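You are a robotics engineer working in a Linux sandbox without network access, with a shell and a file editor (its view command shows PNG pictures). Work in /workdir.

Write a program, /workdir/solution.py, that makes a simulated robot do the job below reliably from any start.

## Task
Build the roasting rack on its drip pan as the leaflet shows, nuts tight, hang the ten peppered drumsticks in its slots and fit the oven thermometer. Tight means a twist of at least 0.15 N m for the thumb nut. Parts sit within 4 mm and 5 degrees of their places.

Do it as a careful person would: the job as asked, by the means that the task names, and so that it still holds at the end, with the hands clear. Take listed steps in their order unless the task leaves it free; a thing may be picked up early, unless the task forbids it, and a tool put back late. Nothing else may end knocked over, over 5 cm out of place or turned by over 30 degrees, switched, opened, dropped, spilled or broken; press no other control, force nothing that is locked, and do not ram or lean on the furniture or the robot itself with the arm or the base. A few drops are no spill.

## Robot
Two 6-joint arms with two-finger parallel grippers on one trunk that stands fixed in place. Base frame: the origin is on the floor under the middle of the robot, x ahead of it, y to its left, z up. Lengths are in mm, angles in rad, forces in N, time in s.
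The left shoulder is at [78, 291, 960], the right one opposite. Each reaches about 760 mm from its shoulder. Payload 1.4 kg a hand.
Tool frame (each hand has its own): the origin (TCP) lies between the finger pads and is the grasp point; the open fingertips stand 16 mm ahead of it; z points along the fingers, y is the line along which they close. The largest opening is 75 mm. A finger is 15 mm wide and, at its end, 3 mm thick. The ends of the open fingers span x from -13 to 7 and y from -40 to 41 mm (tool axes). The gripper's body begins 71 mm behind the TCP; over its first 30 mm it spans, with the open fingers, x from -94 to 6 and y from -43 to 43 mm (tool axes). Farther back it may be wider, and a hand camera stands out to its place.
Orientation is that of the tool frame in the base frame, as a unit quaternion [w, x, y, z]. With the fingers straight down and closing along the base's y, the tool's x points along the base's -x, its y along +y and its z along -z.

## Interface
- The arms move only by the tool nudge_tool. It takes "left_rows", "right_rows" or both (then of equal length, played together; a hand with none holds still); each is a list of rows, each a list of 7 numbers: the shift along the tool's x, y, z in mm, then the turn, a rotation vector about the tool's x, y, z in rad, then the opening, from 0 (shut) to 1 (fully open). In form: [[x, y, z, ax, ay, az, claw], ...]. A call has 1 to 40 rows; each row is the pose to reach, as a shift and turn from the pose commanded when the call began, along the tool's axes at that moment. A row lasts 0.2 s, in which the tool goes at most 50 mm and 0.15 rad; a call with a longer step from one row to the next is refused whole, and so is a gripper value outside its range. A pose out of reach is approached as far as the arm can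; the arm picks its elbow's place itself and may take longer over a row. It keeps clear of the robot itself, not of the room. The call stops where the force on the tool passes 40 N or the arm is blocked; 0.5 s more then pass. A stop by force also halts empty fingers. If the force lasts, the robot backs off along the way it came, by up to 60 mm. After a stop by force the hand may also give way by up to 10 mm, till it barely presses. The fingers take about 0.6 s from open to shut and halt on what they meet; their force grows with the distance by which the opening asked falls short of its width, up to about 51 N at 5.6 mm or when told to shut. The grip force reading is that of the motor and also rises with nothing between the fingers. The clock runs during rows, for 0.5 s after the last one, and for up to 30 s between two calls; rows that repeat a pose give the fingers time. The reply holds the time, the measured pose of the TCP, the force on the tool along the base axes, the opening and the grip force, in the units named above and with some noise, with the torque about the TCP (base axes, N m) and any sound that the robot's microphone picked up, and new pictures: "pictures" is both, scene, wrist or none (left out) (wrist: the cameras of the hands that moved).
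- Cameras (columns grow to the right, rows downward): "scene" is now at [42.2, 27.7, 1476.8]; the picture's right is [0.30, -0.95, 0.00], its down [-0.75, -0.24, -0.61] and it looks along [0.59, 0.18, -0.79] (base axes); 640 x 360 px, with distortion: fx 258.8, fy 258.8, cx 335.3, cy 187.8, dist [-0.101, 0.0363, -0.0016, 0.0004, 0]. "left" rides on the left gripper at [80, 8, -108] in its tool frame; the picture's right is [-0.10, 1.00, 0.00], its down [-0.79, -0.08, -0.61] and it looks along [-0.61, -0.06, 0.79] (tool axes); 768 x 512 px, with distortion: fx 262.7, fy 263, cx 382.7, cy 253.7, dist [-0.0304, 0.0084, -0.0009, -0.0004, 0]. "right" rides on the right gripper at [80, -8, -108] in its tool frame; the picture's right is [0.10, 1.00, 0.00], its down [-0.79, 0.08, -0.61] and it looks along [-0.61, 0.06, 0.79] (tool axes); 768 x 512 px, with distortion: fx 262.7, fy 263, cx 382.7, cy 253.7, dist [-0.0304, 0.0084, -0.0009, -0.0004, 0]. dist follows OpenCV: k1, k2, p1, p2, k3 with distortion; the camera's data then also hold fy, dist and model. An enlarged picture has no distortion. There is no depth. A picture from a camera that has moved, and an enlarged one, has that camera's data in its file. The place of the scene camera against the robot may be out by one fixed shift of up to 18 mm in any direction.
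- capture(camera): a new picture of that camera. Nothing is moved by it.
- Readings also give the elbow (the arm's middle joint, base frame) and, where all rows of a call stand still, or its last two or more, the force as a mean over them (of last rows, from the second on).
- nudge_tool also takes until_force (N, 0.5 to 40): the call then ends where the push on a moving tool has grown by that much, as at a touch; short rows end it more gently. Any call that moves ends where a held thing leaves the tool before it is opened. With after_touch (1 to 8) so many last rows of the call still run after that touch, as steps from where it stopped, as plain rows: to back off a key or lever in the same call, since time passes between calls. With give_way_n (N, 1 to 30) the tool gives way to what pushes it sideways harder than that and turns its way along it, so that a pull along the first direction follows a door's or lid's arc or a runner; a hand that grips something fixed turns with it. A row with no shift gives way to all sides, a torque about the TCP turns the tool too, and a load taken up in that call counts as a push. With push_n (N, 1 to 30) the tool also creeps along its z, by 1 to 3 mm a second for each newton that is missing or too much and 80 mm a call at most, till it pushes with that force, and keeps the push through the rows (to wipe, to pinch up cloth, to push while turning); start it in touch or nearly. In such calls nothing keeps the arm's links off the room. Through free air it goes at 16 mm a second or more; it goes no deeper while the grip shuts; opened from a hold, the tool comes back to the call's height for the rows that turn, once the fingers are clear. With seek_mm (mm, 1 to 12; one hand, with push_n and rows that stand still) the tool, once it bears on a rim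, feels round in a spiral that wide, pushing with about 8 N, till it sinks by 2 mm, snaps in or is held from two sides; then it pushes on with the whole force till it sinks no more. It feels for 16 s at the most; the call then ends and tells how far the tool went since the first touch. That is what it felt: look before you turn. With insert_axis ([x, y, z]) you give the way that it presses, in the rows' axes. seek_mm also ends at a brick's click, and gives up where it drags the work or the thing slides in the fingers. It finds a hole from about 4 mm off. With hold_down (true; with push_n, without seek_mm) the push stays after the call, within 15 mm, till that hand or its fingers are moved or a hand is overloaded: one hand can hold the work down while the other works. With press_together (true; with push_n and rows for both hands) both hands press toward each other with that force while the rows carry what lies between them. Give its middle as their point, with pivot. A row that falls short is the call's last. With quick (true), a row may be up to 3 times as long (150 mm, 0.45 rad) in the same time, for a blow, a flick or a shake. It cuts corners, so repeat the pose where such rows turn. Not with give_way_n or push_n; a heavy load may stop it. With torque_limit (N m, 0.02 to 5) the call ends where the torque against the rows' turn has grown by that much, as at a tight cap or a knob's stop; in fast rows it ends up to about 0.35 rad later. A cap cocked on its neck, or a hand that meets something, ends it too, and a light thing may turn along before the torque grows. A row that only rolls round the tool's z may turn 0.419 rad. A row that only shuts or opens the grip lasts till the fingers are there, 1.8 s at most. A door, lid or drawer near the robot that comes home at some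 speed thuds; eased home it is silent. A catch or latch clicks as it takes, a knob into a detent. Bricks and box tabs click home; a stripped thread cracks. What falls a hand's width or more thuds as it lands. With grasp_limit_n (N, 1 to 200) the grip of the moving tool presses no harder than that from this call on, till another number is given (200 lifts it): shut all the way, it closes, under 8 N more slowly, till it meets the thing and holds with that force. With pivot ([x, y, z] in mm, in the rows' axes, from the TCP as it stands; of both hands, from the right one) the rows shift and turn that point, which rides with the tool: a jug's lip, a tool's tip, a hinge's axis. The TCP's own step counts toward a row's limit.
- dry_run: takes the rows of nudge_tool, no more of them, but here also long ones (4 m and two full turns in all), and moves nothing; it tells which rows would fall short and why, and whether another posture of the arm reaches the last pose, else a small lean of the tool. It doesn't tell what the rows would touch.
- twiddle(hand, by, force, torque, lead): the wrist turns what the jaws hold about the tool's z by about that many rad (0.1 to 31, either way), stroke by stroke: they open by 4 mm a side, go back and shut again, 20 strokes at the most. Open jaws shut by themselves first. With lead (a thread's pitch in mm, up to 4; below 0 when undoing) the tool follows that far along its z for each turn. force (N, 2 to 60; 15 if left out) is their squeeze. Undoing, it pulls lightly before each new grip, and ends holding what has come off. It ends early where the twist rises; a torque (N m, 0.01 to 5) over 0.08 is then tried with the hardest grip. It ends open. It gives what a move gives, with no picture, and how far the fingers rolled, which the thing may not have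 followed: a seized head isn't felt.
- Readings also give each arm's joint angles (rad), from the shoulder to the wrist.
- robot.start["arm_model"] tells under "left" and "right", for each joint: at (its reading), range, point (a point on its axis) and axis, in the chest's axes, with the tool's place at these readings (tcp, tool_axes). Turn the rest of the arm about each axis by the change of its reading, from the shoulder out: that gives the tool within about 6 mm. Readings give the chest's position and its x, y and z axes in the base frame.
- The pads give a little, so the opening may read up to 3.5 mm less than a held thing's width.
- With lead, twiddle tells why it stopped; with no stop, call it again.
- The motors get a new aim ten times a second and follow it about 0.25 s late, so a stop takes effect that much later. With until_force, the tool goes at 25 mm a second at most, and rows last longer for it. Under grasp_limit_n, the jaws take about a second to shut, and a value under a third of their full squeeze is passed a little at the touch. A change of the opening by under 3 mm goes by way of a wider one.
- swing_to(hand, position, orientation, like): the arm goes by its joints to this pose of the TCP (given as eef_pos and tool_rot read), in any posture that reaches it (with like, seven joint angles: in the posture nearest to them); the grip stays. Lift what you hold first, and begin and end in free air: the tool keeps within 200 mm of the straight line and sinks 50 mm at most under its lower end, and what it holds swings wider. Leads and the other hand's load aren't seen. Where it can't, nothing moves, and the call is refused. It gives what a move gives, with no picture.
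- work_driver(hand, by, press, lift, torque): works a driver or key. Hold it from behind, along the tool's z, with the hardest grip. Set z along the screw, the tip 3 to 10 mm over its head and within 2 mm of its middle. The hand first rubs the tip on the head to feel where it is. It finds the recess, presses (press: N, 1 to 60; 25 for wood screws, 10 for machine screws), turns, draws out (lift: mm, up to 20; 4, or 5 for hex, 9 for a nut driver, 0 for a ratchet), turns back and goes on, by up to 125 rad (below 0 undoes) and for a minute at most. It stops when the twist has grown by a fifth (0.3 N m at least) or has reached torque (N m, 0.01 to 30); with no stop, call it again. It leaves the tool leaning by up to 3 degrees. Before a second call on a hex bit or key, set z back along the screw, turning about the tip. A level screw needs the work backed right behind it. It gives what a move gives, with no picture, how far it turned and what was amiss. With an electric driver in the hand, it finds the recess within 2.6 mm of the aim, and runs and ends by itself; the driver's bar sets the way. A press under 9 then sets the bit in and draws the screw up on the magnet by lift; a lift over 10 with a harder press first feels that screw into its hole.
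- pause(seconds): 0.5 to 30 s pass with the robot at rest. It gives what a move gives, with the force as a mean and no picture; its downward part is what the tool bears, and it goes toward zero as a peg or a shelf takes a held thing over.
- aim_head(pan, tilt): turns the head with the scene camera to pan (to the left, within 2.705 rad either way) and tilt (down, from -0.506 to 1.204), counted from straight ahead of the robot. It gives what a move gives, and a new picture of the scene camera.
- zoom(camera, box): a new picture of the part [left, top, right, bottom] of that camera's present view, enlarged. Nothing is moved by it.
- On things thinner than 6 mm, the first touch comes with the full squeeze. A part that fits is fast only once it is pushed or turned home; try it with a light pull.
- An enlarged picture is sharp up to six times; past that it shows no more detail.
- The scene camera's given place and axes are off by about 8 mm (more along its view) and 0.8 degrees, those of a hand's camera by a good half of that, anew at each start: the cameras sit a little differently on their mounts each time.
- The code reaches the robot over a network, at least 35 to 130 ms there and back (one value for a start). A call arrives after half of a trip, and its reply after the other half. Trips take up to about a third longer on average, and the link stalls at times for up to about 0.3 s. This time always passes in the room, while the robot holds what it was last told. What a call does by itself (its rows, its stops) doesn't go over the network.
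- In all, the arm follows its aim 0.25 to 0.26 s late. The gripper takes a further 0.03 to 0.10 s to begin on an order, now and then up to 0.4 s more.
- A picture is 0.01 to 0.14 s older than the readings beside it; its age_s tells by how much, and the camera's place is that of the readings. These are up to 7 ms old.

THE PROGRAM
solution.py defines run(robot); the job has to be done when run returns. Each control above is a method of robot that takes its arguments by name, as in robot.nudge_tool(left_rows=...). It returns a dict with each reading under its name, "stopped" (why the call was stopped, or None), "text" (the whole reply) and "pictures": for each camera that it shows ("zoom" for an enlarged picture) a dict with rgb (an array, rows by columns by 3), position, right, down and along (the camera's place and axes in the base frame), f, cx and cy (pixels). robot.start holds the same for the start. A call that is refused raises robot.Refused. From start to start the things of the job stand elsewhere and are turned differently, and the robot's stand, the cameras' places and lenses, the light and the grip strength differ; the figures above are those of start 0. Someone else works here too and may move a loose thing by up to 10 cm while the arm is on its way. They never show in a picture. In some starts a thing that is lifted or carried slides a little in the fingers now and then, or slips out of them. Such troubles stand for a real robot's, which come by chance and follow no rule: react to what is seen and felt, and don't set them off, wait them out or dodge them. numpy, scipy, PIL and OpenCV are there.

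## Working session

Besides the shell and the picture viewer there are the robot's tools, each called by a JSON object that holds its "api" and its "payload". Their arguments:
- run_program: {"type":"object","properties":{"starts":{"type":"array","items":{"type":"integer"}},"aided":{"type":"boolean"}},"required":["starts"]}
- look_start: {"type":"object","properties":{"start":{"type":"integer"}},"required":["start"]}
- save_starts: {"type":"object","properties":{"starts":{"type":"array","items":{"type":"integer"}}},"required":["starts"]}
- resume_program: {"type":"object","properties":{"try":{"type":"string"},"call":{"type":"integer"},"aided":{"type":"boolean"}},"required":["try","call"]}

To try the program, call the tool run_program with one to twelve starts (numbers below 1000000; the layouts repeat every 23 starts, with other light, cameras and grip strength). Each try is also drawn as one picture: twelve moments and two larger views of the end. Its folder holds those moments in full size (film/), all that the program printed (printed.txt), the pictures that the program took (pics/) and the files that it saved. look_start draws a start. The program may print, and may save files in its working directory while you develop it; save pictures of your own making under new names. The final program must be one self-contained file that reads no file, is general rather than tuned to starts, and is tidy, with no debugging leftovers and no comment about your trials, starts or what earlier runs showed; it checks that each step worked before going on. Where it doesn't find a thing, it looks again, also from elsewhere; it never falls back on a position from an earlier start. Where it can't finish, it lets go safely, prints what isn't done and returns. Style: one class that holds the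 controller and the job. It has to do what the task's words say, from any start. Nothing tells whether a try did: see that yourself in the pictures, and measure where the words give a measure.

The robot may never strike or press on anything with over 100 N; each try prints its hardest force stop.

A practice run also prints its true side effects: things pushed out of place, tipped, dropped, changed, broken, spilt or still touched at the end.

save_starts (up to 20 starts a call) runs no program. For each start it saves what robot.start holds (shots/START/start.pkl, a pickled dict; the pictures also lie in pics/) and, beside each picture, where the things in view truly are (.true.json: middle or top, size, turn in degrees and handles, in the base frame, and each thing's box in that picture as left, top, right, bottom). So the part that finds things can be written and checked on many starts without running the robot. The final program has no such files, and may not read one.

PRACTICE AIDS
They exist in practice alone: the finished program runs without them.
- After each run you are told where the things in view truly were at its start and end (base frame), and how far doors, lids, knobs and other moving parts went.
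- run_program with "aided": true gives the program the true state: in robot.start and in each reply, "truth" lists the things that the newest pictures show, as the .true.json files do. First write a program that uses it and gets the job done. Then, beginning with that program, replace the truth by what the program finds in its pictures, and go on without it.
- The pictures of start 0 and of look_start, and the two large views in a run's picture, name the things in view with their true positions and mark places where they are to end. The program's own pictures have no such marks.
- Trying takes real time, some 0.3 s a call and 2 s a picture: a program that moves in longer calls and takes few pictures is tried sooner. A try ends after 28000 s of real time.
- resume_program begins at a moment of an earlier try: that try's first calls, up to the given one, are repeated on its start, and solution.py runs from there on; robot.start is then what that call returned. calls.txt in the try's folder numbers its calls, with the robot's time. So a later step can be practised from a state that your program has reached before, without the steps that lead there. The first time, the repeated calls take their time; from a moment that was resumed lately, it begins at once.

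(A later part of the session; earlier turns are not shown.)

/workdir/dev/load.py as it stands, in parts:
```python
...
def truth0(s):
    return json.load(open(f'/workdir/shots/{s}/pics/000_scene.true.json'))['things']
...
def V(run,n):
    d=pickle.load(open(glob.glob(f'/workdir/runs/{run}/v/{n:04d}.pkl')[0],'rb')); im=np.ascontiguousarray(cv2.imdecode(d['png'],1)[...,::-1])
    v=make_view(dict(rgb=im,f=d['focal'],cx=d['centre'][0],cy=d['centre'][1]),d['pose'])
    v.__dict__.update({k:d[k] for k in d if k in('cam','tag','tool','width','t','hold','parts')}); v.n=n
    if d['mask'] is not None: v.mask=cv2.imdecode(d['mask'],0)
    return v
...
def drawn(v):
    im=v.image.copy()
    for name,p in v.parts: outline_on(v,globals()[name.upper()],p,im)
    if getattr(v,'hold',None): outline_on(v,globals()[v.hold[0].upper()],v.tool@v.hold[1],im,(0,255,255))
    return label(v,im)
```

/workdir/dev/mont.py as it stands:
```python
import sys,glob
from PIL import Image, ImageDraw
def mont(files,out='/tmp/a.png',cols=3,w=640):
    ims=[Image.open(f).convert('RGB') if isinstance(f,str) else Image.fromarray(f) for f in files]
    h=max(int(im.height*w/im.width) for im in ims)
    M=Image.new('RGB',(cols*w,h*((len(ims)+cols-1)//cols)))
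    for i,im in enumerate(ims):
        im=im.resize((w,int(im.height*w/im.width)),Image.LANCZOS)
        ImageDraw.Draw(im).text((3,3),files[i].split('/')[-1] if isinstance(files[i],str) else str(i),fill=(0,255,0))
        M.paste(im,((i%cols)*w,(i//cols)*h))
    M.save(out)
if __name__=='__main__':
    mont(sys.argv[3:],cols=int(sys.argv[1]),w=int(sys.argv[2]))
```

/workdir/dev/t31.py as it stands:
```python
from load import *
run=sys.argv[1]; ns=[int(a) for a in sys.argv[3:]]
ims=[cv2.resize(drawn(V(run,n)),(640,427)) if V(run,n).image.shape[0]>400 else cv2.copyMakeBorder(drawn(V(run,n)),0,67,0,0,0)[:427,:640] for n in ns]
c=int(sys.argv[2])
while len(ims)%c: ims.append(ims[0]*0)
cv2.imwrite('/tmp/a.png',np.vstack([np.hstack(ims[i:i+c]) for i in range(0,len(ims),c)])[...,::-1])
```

```bash
cd /workdir; ls -t runs | head -2; cat runs/$(ls -t runs | head -1)/log.txt | cut -c1-220
```

```text
013_start1
012_start1
[180 304s] resumed at 180
[183 312s] PICK left plate [ -0.7 362.8 763.5] t0 y19 h 16.0 q [ 16.  24. 125.   2.   8.  14.] -> [  0.   0. 907.] t0 [-40.  28.  82.  47. -19. -36.] 1.9
[185 315s]   look left 182 0.68 [ 0.2 -0.6  1.3] [-0.4 -0.2  0.1]
[186 315s]   close True [ -0.3 362.8 763.2] t0 y-87
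[192 322s]   settle left 4 0.70
[194 325s]   picked True left [ -2.9 362.8 824.8] lead [  3. -33. -21. -21.   9.   5.] F [ 0.5  0.  -6.8] T [ 6. -8.  9.] w 22.1
[196 329s]   plate 104 0.95 [  1.6  -1.9 942.7] [-0.1 -0.1 -0.4] moved [ 1.7 -0.6 -0.3] [ 0.2 -0.4 -0.1]
[201 334s]   settle left 4 1.70
[202 336s]   lower -1.7 [ -1.   -0.7 921.3] F [ 0.4 -1.  -0.6]
[203 336s]   plate 99 0.91 [ -1.8   0.4 922.9] [-0.2  0.2 -0.1] moved [-0.9  1.1 -0.1] [0.  0.  0.1]
[208 341s]   settle left 4 1.62
[209 342s]   lower -3.9 [  0.5   0.3 919.1] F [ 1.6 -1.7 -1. ]
[210 344s]   lower -0.6 [  2.8  -2.1 906.4] F [ 0.  -0.1  4. ]
[213 348s] [([2.2, -2.1, 919.0], -90.0, 0)]
[214 349s] CHECKPOINT plate 214
[223 355s] stock nut [  81.2 -337.4  759.7] t2 y-13 0.68 [ 135.3 -315.3  759.7] t2 y-44 0.67 [ -19.9 -474.8  750. ] t4 y-113 0.58 [ -86.5 -493.2  750. ] t4 y-98 0.55
[223 355s] stock thermometer [ 200.7 -374.6  761.9] t90 y4 0.42
[223 355s] [([2.2, -2.1, 919.0], -90.0, 0)] [([144.3, -46.7, 837.0], -90.0, 0), ([-141.7, -47.5, 837.0], 0.0, 0), ([144.1, 43.3, 837.0], 91.0, 0), ([-141.9, 42.5, 837.0], -1.0, 0)]
[223 355s] PICK right nut [ -86.5 -493.2  750. ] t4 y-98 h 10.0 q [-36.  39. 108.  35.  -3.  57.] -> [-143.  -45.  912.] t0 [ 43.  22.  91.  68.   0. 103.] 4.3
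[225 366s]   look right UNMATCHED
[226 366s]   close True [ -86.1 -495.9  746.2] t4 y-114
[228 370s]   settle right 0 0.54
[230 372s]   picked True right [ -87.2 -495.6  793.4] lead [ -5. -15. -16.  15.  -7.   7.] F [ 0.1  0.5 -3.5] T [-6. -7.  8.] w 22.1
[232 377s]   look right 216 0.62 [-1.3 -0.8 -0.1] [-0.2  0.2 -0. ]
[233 377s]   hold 51 0.73 [-0.5  0.6  0.9] [-0.  -0.8 -0. ]
[236 380s]   settle right 2 0.65
[237 382s]   lower -6.3 [-141.9  -45.5  913.7] F [ 1.  -0.1  2.1]
[238 383s]   lower -0.5 [-141.5  -43.4  911. ] F [-0.4  1.5  5. ]
[241 386s] CHECKPOINT on 241
[242 386s]   look right 203 0.61 [-1.4 -0.3 -0.6] [-0.1  0.3  0. ]
[243 386s]    nut 39 0.56 [0.7 0.  4.9] [ 4.  -2.7]
[246 395s]   settle right 1 0.87
[247 398s] grip 10 right [-144.1  -44.3  930.7] off [-1.1  0.7 -3.2] [-0.1  0.3  0.4] lead [ 2. 11. -4.  2. -5. -1.] F [0.9 0.1 2. ] T [2. 2. 2.] w 23.1
[248 401s]   half right [-145.7  -45.7  930.3] off [-2.7 -0.7 -3.6] [-0.5  0.8  0.1] lead [ -7.   9. -15.   3.  15.   7.] F [-0.3  2.6  0.2] T [-12.   4.   4.] w 23.1
[249 404s]   end  right [-144.5  -45.5  929.9] off [-1.5 -0.5 -4. ] [-0.5  0.5  0.4] lead [ -7. -22.   3.  -9.   9.  13.] F [-1.4  0.1 -3. ] T [ 9.  7. 13.] w 23.1
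[250 405s]   open right [-143.1  -44.9  932.1] off [-0.1  0.1 -1.8] [-0.   0.1  0.1] lead [ -5. -15.   2.  -4.  10.   8.] F [3.7 3.8 0.6] T [0. 6. 7.] w 40.3
[251 405s]   look right 259 0.72 [ 0.7 -1.   0.1] [-0.2 -0.1 -0.2]
[252 405s]    nut 36 0.51 [-0.   0.4  5.2] [ 4.6 -1. ]
[254 412s]   settle right 0 1.19
[255 414s] grip 10 right [-144.3  -43.5  933.9] off [-1.3  1.5 -0.2] [0.5 0.1 0.6] lead [ 1. -7. -6.  3. -2.  3.] F [ 1.4  1.  -0.1] T [-1.  1.  3.] w 23.4
[256 417s]   half right [-143.3  -45.6  932.9] off [-0.3 -0.6 -1.2] [-0.1 -0.   0.1] lead [ -6.  17. -16.  10.   7.   9.] F [-4.4 -4.9  0.7] T [-1.  9. 13.] w 23.4
[257 420s]   end  right [-142.6  -46.7  932.8] off [ 0.4 -1.7 -1.4] [-0.1  0.3 -0. ] lead [ -2. -13.   2.  -7.  -3.  13.] F [5.  6.3 2.4] T [-23.  -1.  13.] w 23.4
[258 422s]   open right [-143.7  -46.2  932.6] off [-0.7 -1.2 -1.6] [-0.3  0.4  0.4] lead [ -4. -16.   5. -11.  -5.  15.] F [-0.5  0.6  0.4] T [ 2. -2. -1.] w 40.3
[259 422s]   look right 249 0.71 [0.5 0.1 0.3] [ 0.  -0.1 -0.1]
[260 422s]    nut 41 0.59 [-0.2  0.4  4.8] [ 4.7 -1. ]
[262 429s]   settle right 0 0.33
[263 431s] grip 10 right [-144.2  -44.3  933.8] off [-1.2  0.7 -0. ] [0.4 0.1 0.2] lead [ 3. -7. -4.  1. -0. -2.] F [1.8 3.2 0.2] T [-1.  3. -4.] w 23.4
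[264 434s]   half right [-143.8  -45.1  932.7] off [-0.8 -0.1 -1. ] [-0.1  0.   0.2] lead [ -7.  17. -14.   8.   8.  10.] F [-5.3 -5.8 -0.2] T [ 0. -2.  9.] w 23.4
[265 437s]   end  right [-142.3  -45.8  932.7] off [ 0.7 -0.8 -1.1] [0.  0.3 0.2] lead [ -2. -15.   5.  -7.  -1.  17.] F [4.8 4.3 1.1] T [-2. -1.  9.] w 23.4
[266 439s]   open right [-143.7  -44.9  932.4] off [-0.7  0.1 -1.4] [-0.   0.5  0.5] lead [ -4. -17.   7.  -9.   0.  18.] F [-0.6  0.9  0.1] T [ 0. -2. -1.] w 39.5
[267 439s]   look right 246 0.70 [ 0.2 -0.1 -0.1] [-0.  -0.  -0.1]
[268 439s]    nut 40 0.57 [-0.2  0.4  4.1] [ 4.4 -1.1]
[270 446s]   settle right 0 1.09
[271 449s] grip 10 right [-142.5  -45.4  933.2] off [ 0.5 -0.4  0.1] [-0.2 -0.3 -0.2] lead [  3. -12.   1.  -3.   3.  -8.] F [ 0.3  0.1 -0.1] T [-1.  1. -2.] w 23.1
[272 452s]   half right [-145.   -46.6  932.1] off [-2.  -1.6 -1. ] [-0.3  0.5  0.2] lead [ -5.  17. -16.   2.  -1.  11.] F [-9.  -8.9 -0.1] T [ -1. -13.   9.] w 23.1
[273 455s]   end  right [-144.   -44.3  932. ] off [-1.   0.7 -1.1] [-0.1  0.2  0.5] lead [ -7. -15.   5.  -6.  10.  14.] F [3.7 4.2 2. ] T [-6.  1.  9.] w 23.4
[274 457s]   open right [-145.2  -43.8  931.5] off [-2.2  1.2 -1.6] [-0.1  0.4  0.7] lead [-10. -16.   5.  -7.  10.  15.] F [ 0.2 -0.5 -0.2] T [-1.  2.  0.] w 40.3
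[275 457s]   look right 231 0.66 [ 0.4 -0.6 -0.1] [-0.1 -0.1 -0.1]
[276 457s]    nut 40 0.57 [0.1 0.7 3.3] [ 4.1 -1.5]
[278 464s]   settle right 0 1.15
[279 466s] grip 10 right [-143.5  -44.   933. ] off [-0.5  1.   0.7] [0.2 0.2 0. ] lead [  4. -11.   5.  -4.   1.  -4.] F [2.8 3.5 1.6] T [ 2. -2.  1.] w 23.4
[280 469s]   half right [-142.8  -44.8  931.9] off [ 0.2  0.2 -0.4] [-0.2 -0.1  0.4] lead [-7. 12. -5.  3.  4. 12.] F [0.6 1.9 1.2] T [-5.  9.  3.] w 23.4
[281 472s]   end  right [-142.5  -46.4  931.4] off [ 0.5 -1.4 -0.9] [-0.3 -0.1 -0.1] lead [ -4. -10.   0.  -4.  -8.   7.] F [2.4 3.2 0.9] T [ 0. -2. 11.] w 23.4
[282 474s]   open right [-143.2  -45.8  931. ] off [-0.2 -0.8 -1.3] [-0.4 -0.1  0.2] lead [ -6. -12.   2.  -5.  -9.   9.] F [ 0.5 -0.9 -0.4] T [0. 2. 3.] w 40.3
[283 474s]   look right 239 0.68 [-0.1  0.2  0.1] [0.1 0.  0. ]
[284 474s]    nut 41 0.59 [-0.2  0.4  3.2] [ 4.1 -1. ]
[288 483s]   settle right 2 0.53
[289 485s] grip 10 right [-142.4  -45.3  932.4] off [ 0.6 -0.3  0.2] [-0.1  0.1  0.1] lead [-4. 13. -9.  5.  8. -4.] F [-2.3 -2.8 -0.6] T [ 4.  0. -3.] w 23.4
[290 489s]   half right [-144.5  -46.   931.2] off [-1.5 -1.  -1. ] [-0.6  0.2  0.4] lead [-8. 12. -7. -2.  5. 11.] F [-0.5  1.2  1.5] T [ 1. -9. 13.] w 23.4
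[291 492s]   end  right [-143.4  -44.7  930.9] off [-0.4  0.3 -1.3] [-0.1  0.5  0.7] lead [ -5. -20.  11. -10.   2.  20.] F [6.4 7.3 2.3] T [-3.  6.  4.] w 23.4
[292 494s]   open right [-144.5  -43.9  930.4] off [-1.5  1.1 -1.8] [-0.1  0.6  0.8] lead [ -7. -22.  12. -11.   2.  19.] F [-0.1  0.3 -0.4] T [0. 0. 0.] w 39.5
[293 494s]   look right 234 0.67 [ 0.1 -0.   0. ] [-0. -0. -0.]
[294 494s]    nut 39 0.56 [-0.   0.6  2.4] [ 3.4 -2. ]
[297 502s]   settle right 1 0.47
[298 503s] grip 10 right [-143.2  -44.1  931.5] off [-0.2  0.9  0.1] [ 0.2 -0.1  0.5] lead [ 2. -9. -0.  0. -2. -1.] F [1.2 0.  0.4] T [-3. -7. -2.] w 23.4
[299 507s]   half right [-143.6  -45.3  930.6] off [-0.6 -0.3 -0.7] [-0.3  0.   0.4] lead [-8. 12. -7.  1.  4. 11.] F [0.9 1.8 0.8] T [ 3. 12. 12.] w 23.4
[300 510s]   end  right [-143.3  -45.1  930.2] off [-0.3 -0.1 -1.2] [-0.   0.2  0.3] lead [ -5. -15.   5.  -6.  -1.  13.] F [ 1.6  2.2 -0.2] T [ 0. -3. 10.] w 23.4
[301 511s]   open right [-142.   -45.9  930.1] off [ 1.  -0.9 -1.3] [0.1 0.2 0.1] lead [ -2. -14.   3.  -4.   0.  15.] F [4.1 4.3 0.6] T [-6.  2.  8.] w 40.3
[302 511s]   look right 215 0.61 [-0.9  0.4 -0.1] [0.1 0.1 0.3]
[303 511s]    nut 39 0.56 [0.2 0.3 2.1] [ 4.8 -2.1]
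[305 518s]   settle right 0 0.36
[306 520s] grip 10 right [-144.   -45.   930.7] off [-1.  -0.  -0.4] [ 0.  -0.2  0.1] lead [ 1. -8. -6.  2.  5. -7.] F [ 0.7  0.8 -0.1] T [-1.  3. -5.] w 23.4
[307 523s]   half right [-144.6  -46.   930.2] off [-1.6 -1.  -0.9] [-0.4  0.2  0.3] lead [ -7.  15. -12.   1.  -3.  11.] F [-0.9 -1.1 -0.5] T [-2.  3. 11.] w 23.4
[308 526s]   end  right [-144.4  -44.5  929.9] off [-1.4  0.5 -1.2] [0.  0.5 0.2] lead [ -6. -18.   8. -12.   3.  11.] F [5.  5.6 1.5] T [-9.  8. 10.] w 23.1
[309 528s]   open right [-145.8  -44.2  929.6] off [-2.8  0.8 -1.5] [-0.   0.5  0.5] lead [ -9. -16.   4. -10.   3.  13.] F [-0.2 -0.3 -0.2] T [ 2. -1.  2.] w 40.3
[310 528s]   look right 211 0.61 [ 0.8 -0.4  0.1] [-0.1 -0.1 -0.2]
[311 528s]    nut 38 0.54 [0.1 0.6 1.3] [ 3.6 -1.7]
[314 536s]   settle right 1 1.07
[315 538s] grip 10 right [-142.9  -44.9  931.3] off [0.1 0.1 1. ] [ 0.1 -0.3 -0. ] lead [  3. -10.   4.  -5.   5.   6.] F [0.9 1.4 0.3] T [-8.  3.  1.] w 23.4
[316 541s]   half right [-144.2  -45.6  930.1] off [-1.2 -0.6 -0.2] [-0.   0.2  0.2] lead [ -6.  18. -13.   4.  -0.  10.] F [-5.7 -3.1 -0.1] T [-2. -3.  6.] w 23.4
[317 545s]   end  right [-141.9  -46.5  929.6] off [ 1.1 -1.5 -0.7] [ 0.  -0.4  0.1] lead [-3. -7. -1. -1.  2. 12.] F [7.6 7.  2.5] T [-6. 18. 12.] w 21.8
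[318 546s]   open right [-143.3  -46.   929.3] off [-0.3 -1.  -1. ] [-0.2 -0.3  0.4] lead [-6. -9.  2. -5.  2. 13.] F [ 0.2 -0.1  0.1] T [0. 2. 0.] w 39.8
[319 546s]   look right 228 0.66 [ 0.2 -0.2  0. ] [-0.  -0.  -0.1]
[320 546s]    nut 40 0.57 [-0.2  0.8  1. ] [ 3.9 -1.9]
[322 554s]   settle right 0 1.04
[323 556s] grip 10 right [-145.3  -43.1  929.2] off [-2.3  1.9 -0.8] [ 0.2 -0.   0.2] lead [ -1. -11.   1.  -1.  -1.  -7.] F [2.9 2.6 0. ] T [ 0. -3. -4.] w 21.8
[324 559s]   half right [-142.6  -45.4  928.4] off [ 0.4 -0.4 -1.6] [-0.3 -0.1  0.3] lead [-6. 12. -9.  5.  3. 12.] F [-1.1 -1.8 -0.1] T [2. 3. 9.] w 21.8
[325 562s]   end  right [-142.3  -46.1  927.8] off [ 0.7 -1.1 -2.3] [-0.3 -0.2  0.1] lead [ -5. -14.   3.  -4.  -7.   9.] F [4.4 3.2 0.6] T [-5.  2. 12.] w 21.8
[326 564s]   open right [-142.9  -46.1  927.5] off [ 0.1 -1.1 -2.5] [-0.4 -0.   0.3] lead [ -5. -16.   5.  -6.  -6.  13.] F [-1.  -0.3 -0.1] T [ 0.  0. -3.] w 39.8
[327 564s]   look right 234 0.68 [-0.3  0.3  0. ] [0.1 0.1 0.1]
[328 564s]    nut 41 0.59 [0.  0.6 0.6] [ 4.2 -1.5]
[330 571s]   settle right 0 0.45
[331 573s] grip 15 right [-143.8  -44.4  929.3] off [-0.8  0.6 -0.3] [0.2 0.1 0.2] lead [  3. -12.   3.  -4.   2.  -4.] F [1.6 2.9 0.6] T [-1.  0. -6.] w 21.8
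[332 576s]   half right [-144.1  -45.9  928.6] off [-1.1 -0.9 -1.1] [-0.3  0.1  0.2] lead [ -7.  16. -14.   4.   5.   9.] F [-1.2 -0.7  0.1] T [4. 5. 9.] w 21.8
[333 579s]   end  right [-143.3  -45.   927.9] off [-0.3 -0.  -1.8] [-0.4  0.4  0.4] lead [ -6. -22.  16. -16.  -0.  14.] F [3.8 3.5 1. ] T [-1.  0. 10.] w 21.8
[334 580s]   open right [-144.2  -44.8  927.7] off [-1.2  0.2 -2. ] [-0.4  0.3  0.7] lead [ -9. -21.  13. -14.  -2.  16.] F [-1.8 -0.8 -0.6] T [ 0.  0. -3.] w 39.8
[335 580s]   look right 224 0.66 [-0.   0.  -0.1] [-0.  0. -0.]
[336 580s]    nut 38 0.54 [-0.1  0.7  0.2] [ 3.7 -2.1]
[338 587s]   settle right 0 0.65
[339 589s] grip 20 right [-143.6  -44.9  928.4] off [-0.6  0.1 -0.8] [-0.   0.3  0.1] lead [  4. -14.   5.  -7.   4.  -2.] F [0.9 1.5 0.8] T [ 0.  1. -7.] w 21.8
[340 593s]   half right [-144.4  -45.   927.4] off [-1.4 -0.  -1.9] [-0.3  0.1  0.2] lead [ -9.  14. -13.   6.   5.   8.] F [-4.4 -4.  -0.2] T [8. 3. 7.] w 21.8
[341 596s]   end  right [-144.2  -44.8  926.8] off [-1.2  0.2 -2.4] [-0.2  0.4  0.3] lead [ -7. -19.   8. -10.   2.  11.] F [-0.6  0.8  0.5] T [-2.  0.  7.] w 21.8
[342 597s]   open right [-143.1  -45.6  927.6] off [-0.1 -0.6 -1.6] [ 0.2 -0.   0. ] lead [ -4. -10.  -1.  -1.   2.  10.] F [4.3 3.9 0.7] T [-8.  5.  9.] w 39.8
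[343 597s]   look right 236 0.69 [-0.5 -0.  -0.3] [-0.   0.1  0.1]
[344 597s]    nut 39 0.56 [-0.1  0.5 -0.4] [ 4.3 -1.2]
[347 605s]   settle right 1 1.08
[348 606s] grip 30 right [-143.8  -44.6  929.3] off [-0.8  0.4  0.3] [-0.1  0.1  0.5] lead [  2.  14.  -9. -11.   8.   0.] F [-2.3 -4.4  0.4] T [ 7. -1.  0.] w 21.6
[349 610s]   half right [-141.1  -42.2  928.2] off [ 1.9  2.8 -0.8] [ 0.5 -0.4  0.2] lead [-6. 11. -2. 12.  8. 10.] F [-2.4 -0.4  0.8] T [-7.  1.  6.] w 21.6
[350 613s]   ! nudge_tool stopped in row 10 (right hand): the held thing left the tool; the commanded pose is now the measured one ['stopped in row 10 (right hand): the held thing left the tool; the commanded pose is now
[350 613s]   end  right [-126.9  -47.   928.1] off [16.1 -2.  -0.9] [-0.5 -3.5 35.6] lead [0. 0. 0. 0. 0. 0.] F [-6.  -6.5 -3.7] T [ 7. -6. -5.] w 0.0
[352 614s]   open right [-126.1  -47.3  928.1] off [16.9 -2.3 -0.9] [-0.5 -3.5 35.3] lead [ 1. -1.  1. -0. -0. -3.] F [ 0.2 -0.6 -1.1] T [-4. -1. -4.] w 40.0
[353 614s]   look right 235 0.65 [ 1.4 -1.4  0.4] [-0.2 -0.2 -0.3]
[354 614s]    nut 41 0.59 [ 0.2 -0.2 -1.6] [3.9 0.6]
[356 623s]   settle right 1 0.94
[357 624s] grip 50 right [-142.7  -45.9  928.3] off [ 0.3 -0.9 -0.7] [ 0.  -0.   0.1] lead [ -3. -12.   1.  -2.  -1.  -4.] F [ 0.2  1.3 -0.2] T [-8. -7. -1.] w 22.1
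[358 627s]   ! nudge_tool stopped in row 13 (right hand): the held thing left the tool; the commanded pose is now the measured one ['stopped in row 13 (right hand): the held thing left the tool; the commanded pose is now
[358 627s]   half right [-130.8  -32.9  926.6] off [12.2 12.1 -2.4] [ 3.1 -2.4  8.3] lead [0. 0. 0. 0. 0. 0.] F [ 2.   1.8 -0.2] T [ 7. -7. -7.] w 0.0
[360 631s]   end  right [-127.   -43.   926.9] off [16.   2.  -2.1] [ 0.6 -3.3 -1.2] lead [  2. -15.   8.  42. -24.  -1.] F [8.9 6.3 1.3] T [-12.   5.   5.] w 0.0
[361 632s]   open right [-118.3  -34.8  929.5] off [24.7 10.2  0.5] [ 2.4 -5.1 -1.9] lead [  2. -17.  18.  78. -24. -13.] F [ 5.2  3.3 -1.1] T [-7.  1.  4.] w 39.8
[362 632s]   look right UNMATCHED
[363 632s]    nut 31 0.55 [-6.4 -3.3  4.5] [ 1.1 -8.5]
[363 632s] END real 749 cpu 21
```

```bash
cd /workdir/dev; python t31.py 013_start1 2 243 319 336 344 354 363; grep "leftxx\|\[35[08] " ../runs/013_start1/log.txt | head -3
```

```text
[350 613s]   ! nudge_tool stopped in row 10 (right hand): the held thing left the tool; the commanded pose is now the measured one ['stopped in row 10 (right hand): the held thing left the tool; the commanded pose is now the measured one']
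[350 613s]   end  right [-126.9  -47.   928.1] off [16.1 -2.  -0.9] [-0.5 -3.5 35.6] lead [0. 0. 0. 0. 0. 0.] F [-6.  -6.5 -3.7] T [ 7. -6. -5.] w 0.0
[358 627s]   ! nudge_tool stopped in row 13 (right hand): the held thing left the tool; the commanded pose is now the measured one ['stopped in row 13 (right hand): the held thing left the tool; the commanded pose is now the measured one']
```

View /tmp/a.png

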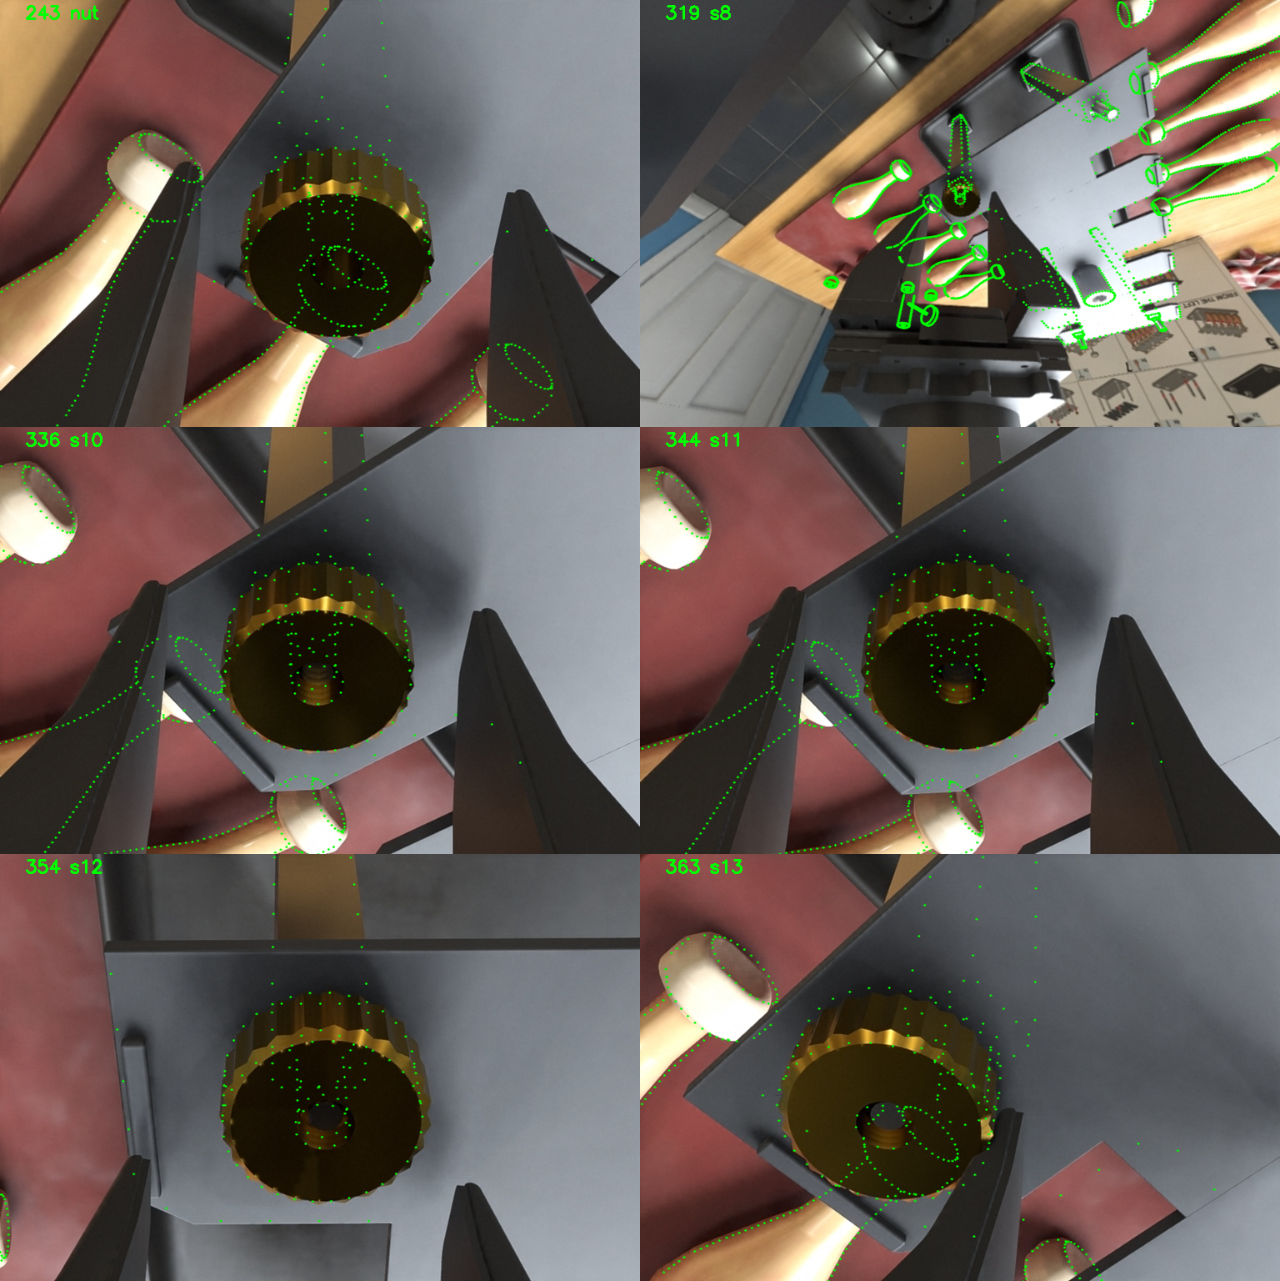

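View /workdir/runs/013_start1/film.png

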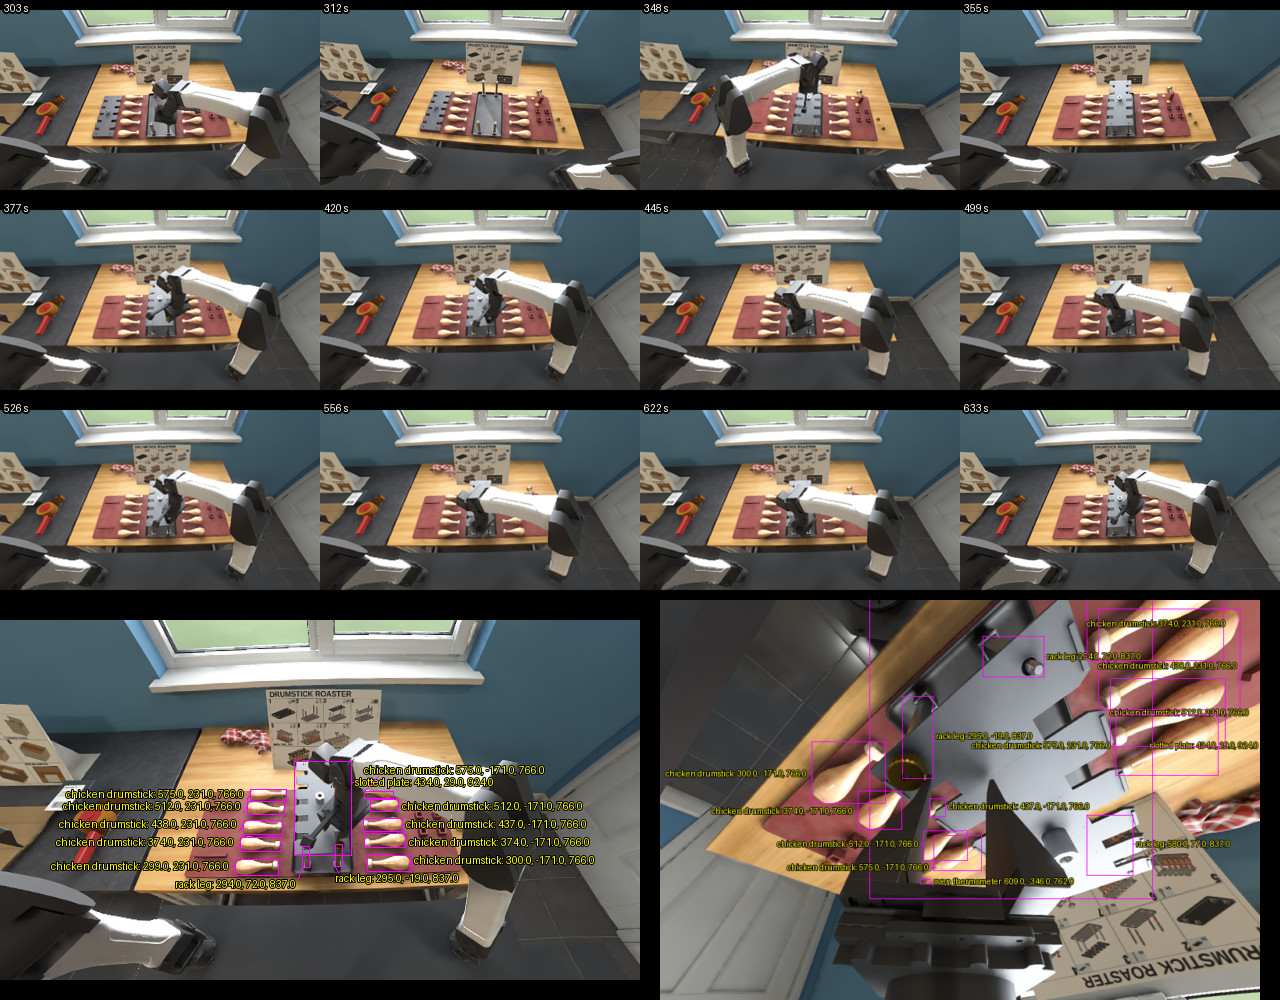

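```bash
cd /workdir/dev; ls ../runs/013_start1/film ../runs/013_start1/pics | head -30; python - <<'E'
from load import *
a=V('013_start1',353); b=V('013_start1',362)
cv2.imwrite('/tmp/a.png',np.vstack([cv2.resize(drawn(a),None,fx=1.4,fy=1.4),cv2.resize(b.image,None,fx=1.4,fy=1.4)])[...,::-1])
E
```

```text
../runs/013_start1/film:
00_303s.png
01_312s.png
02_348s.png
03_355s.png
04_377s.png
05_420s.png
06_445s.png
07_499s.png
08_526s.png
09_556s.png
10_622s.png
11_633s.png

../runs/013_start1/pics:
216_scene.json
216_scene.png
217_zoom.json
217_zoom.png
219_left.json
219_left.png
220_zoom.json
220_zoom.png
231_zoom.json
231_zoom.png
238_zoom.json
238_zoom.png
252_scene.json
252_scene.png
253_zoom.json
```

View /tmp/a.png

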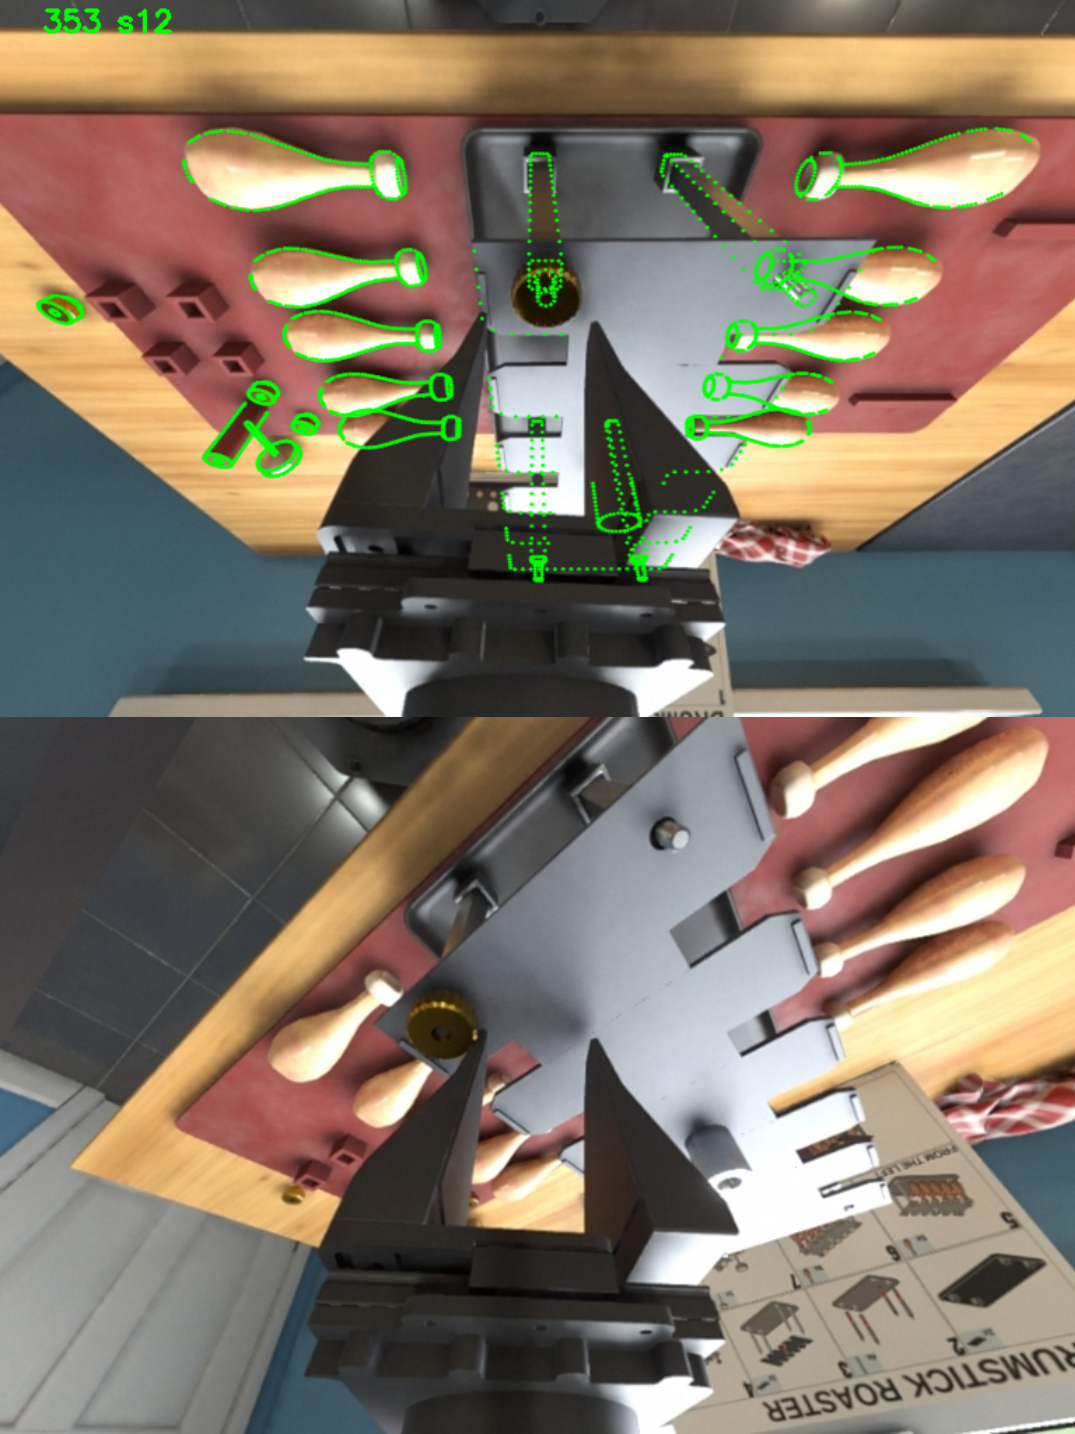

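```bash
cd /workdir/dev; python - <<'E'
from load import *
a=V('011_start5',85); print(a.image.shape)
im=a.image[140:300,60:320]; b=a.image[130:290,380:600]
cv2.imwrite('/tmp/a.png',np.vstack([cv2.resize(im[::-1,::-1],(1170,720),interpolation=cv2.INTER_CUBIC),cv2.resize(b[::-1,::-1],(1170,850),interpolation=cv2.INTER_CUBIC)])[...,::-1])
for t in truth0(1):
    if 'drum' in t['name'] or 'therm' in t['name'] or 'plate' in t['name']: print({k:v for k,v in t.items() if k!='box'})
E
ls /workdir/pics /workdir/runs | head -40
```

```text
(512, 768, 3)
{'name': 'slotted plate', 'centre': [440.0, 395.0, 777.0], 'size': [140.0, 316.0, 30.0], 'yaw': -90.0, 'tilt': 0, 'foot_top_z': [762.0, 792.0]}
{'name': 'chicken drumstick', 'centre': [299.0, 231.0, 766.0], 'size': [37.0, 46.0, 130.0], 'yaw': 94.0, 'tilt': 93, 'foot_top_z': [744.0, 789.0]}
{'name': 'chicken drumstick', 'centre': [374.0, 231.0, 766.0], 'size': [37.0, 46.0, 130.0], 'yaw': 87.0, 'tilt': 93, 'foot_top_z': [744.0, 789.0]}
{'name': 'chicken drumstick', 'centre': [438.0, 231.0, 766.0], 'size': [37.0, 46.0, 130.0], 'yaw': 92.0, 'tilt': 93, 'foot_top_z': [744.0, 789.0]}
{'name': 'chicken drumstick', 'centre': [512.0, 231.0, 766.0], 'size': [37.0, 46.0, 130.0], 'yaw': 86.0, 'tilt': 93, 'foot_top_z': [744.0, 789.0]}
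{'name': 'chicken drumstick', 'centre': [575.0, 231.0, 766.0], 'size': [37.0, 46.0, 130.0], 'yaw': 93.0, 'tilt': 93, 'foot_top_z': [744.0, 789.0]}
{'name': 'chicken drumstick', 'centre': [300.0, -171.0, 766.0], 'size': [37.0, 46.0, 130.0], 'yaw': -92.0, 'tilt': 93, 'foot_top_z': [744.0, 789.0]}
{'name': 'chicken drumstick', 'centre': [374.0, -171.0, 766.0], 'size': [37.0, 46.0, 130.0], 'yaw': -86.0, 'tilt': 93, 'foot_top_z': [744.0, 789.0]}
{'name': 'chicken drumstick', 'centre': [437.0, -171.0, 766.0], 'size': [37.0, 46.0, 130.0], 'yaw': -93.0, 'tilt': 93, 'foot_top_z': [744.0, 789.0]}
{'name': 'chicken drumstick', 'centre': [512.0, -171.0, 766.0], 'size': [37.0, 46.0, 130.0], 'yaw': -87.0, 'tilt': 93, 'foot_top_z': [744.0, 789.0]}
{'name': 'chicken drumstick', 'centre': [575.0, -171.0, 766.0], 'size': [37.0, 46.0, 130.0], 'yaw': -94.0, 'tilt': 93, 'foot_top_z': [744.0, 789.0]}
{'name': 'oven thermometer', 'centre': [609.0, -346.0, 762.0], 'size': [44.0, 44.0, 80.0], 'yaw': 93.0, 'tilt': 90, 'foot_top_z': [740.0, 784.0]}
/workdir/pics:

/workdir/runs:
002_start1
003_start0
004_start0
005_start0
005_start1
006_start0
006_start1
006_start2
006_start3
007_start1
007_start10
007_start16
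007_start18
007_start5
007_start7
008_start1
009_start1
010_start1
010_start10
010_start12
010_start3
010_start4
010_start5
010_start6
010_start7
010_start9
011_start0
011_start1
011_start10
011_start12
011_start13
011_start2
011_start4
011_start5
011_start6
011_start7
012_start1
```

View /tmp/a.png

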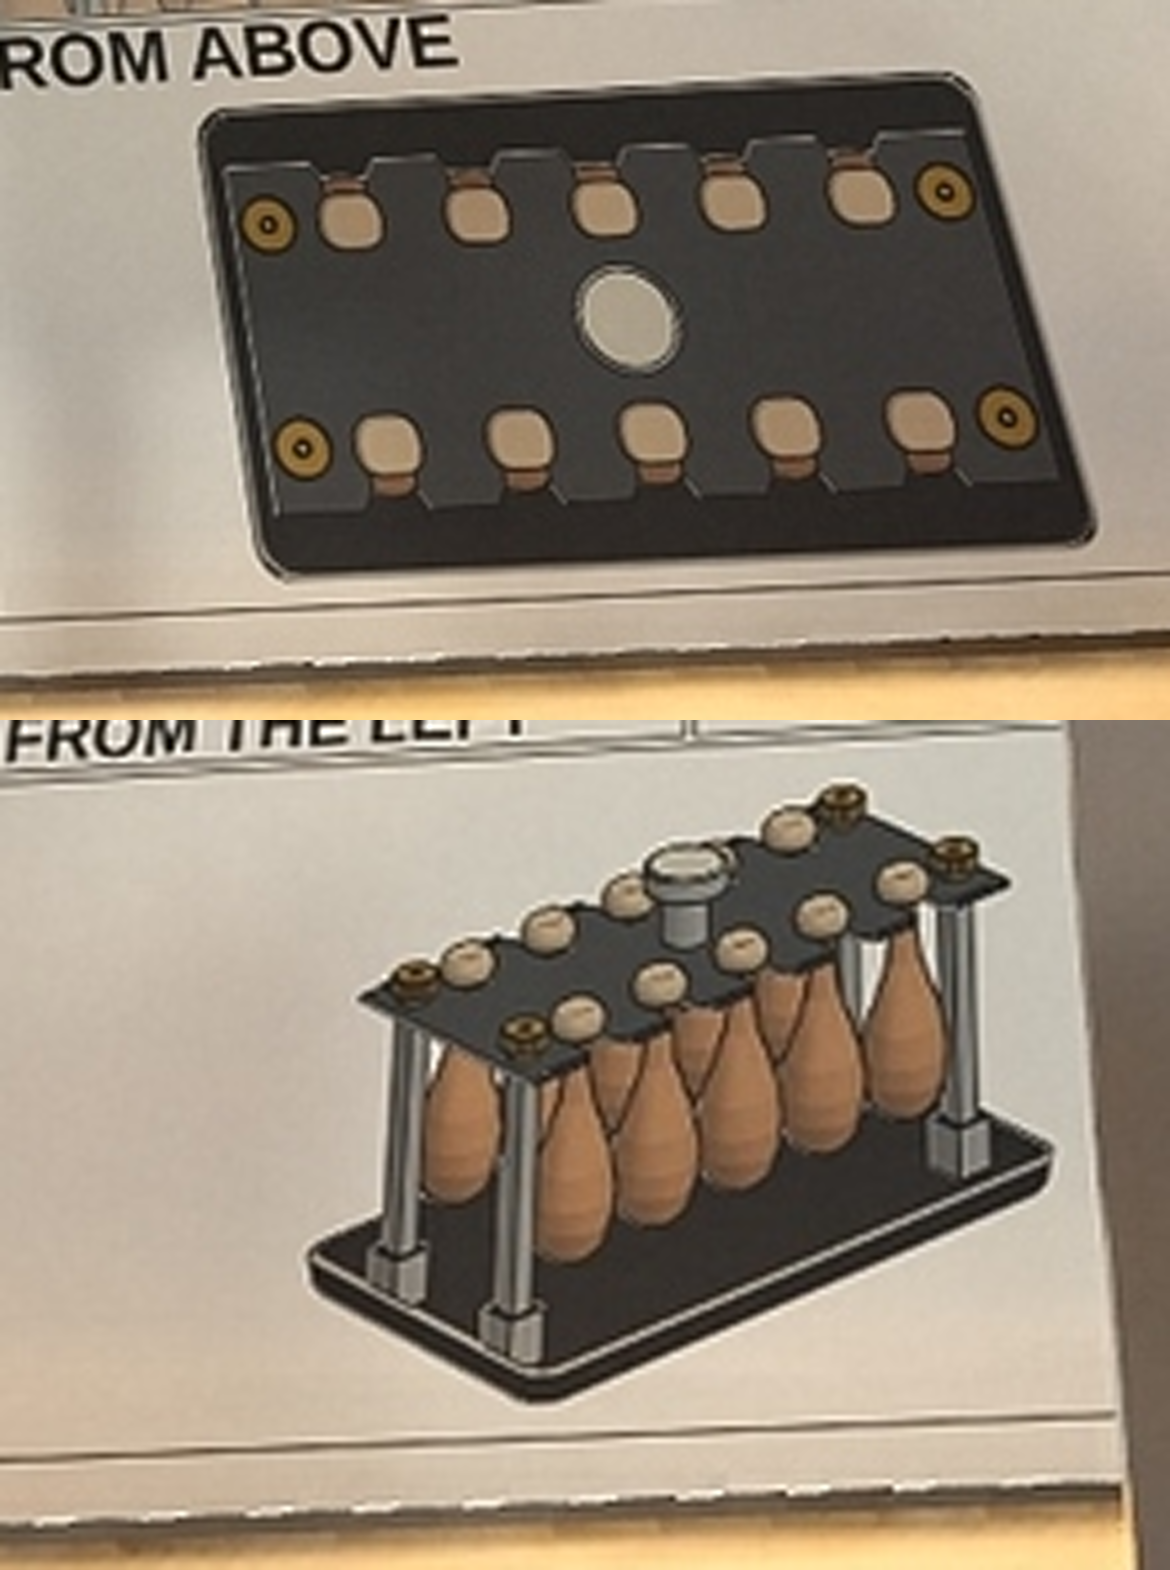

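```bash
cd /workdir/dev; ls -la ../runs/002_start1/pics | head -20; python - <<'E'
from load import *
a=V('011_start5',97); b=V('011_start5',119)
cv2.imwrite('/tmp/a.png',np.vstack([cv2.resize(x.image[::-1,::-1][60:400],None,fx=1.6,fy=1.6,interpolation=cv2.INTER_CUBIC) for x in (a,V('011_start5',73))])[...,::-1])
E
```

```text
total 1436
drwxr-xr-x 2 agent agent   4096 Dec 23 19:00 .
drwxr-xr-x 3 agent agent   4096 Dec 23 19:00 ..
-rw-r--r-- 1 agent agent    278 Jan  1  1970 000_left.json
-rw-r--r-- 1 agent agent 616863 Jan  1  1970 000_left.png
-rw-r--r-- 1 agent agent    276 Jan  1  1970 000_right.json
-rw-r--r-- 1 agent agent 503004 Jan  1  1970 000_right.png
-rw-r--r-- 1 agent agent    269 Jan  1  1970 000_scene.json
-rw-r--r-- 1 agent agent 325657 Jan  1  1970 000_scene.png
```

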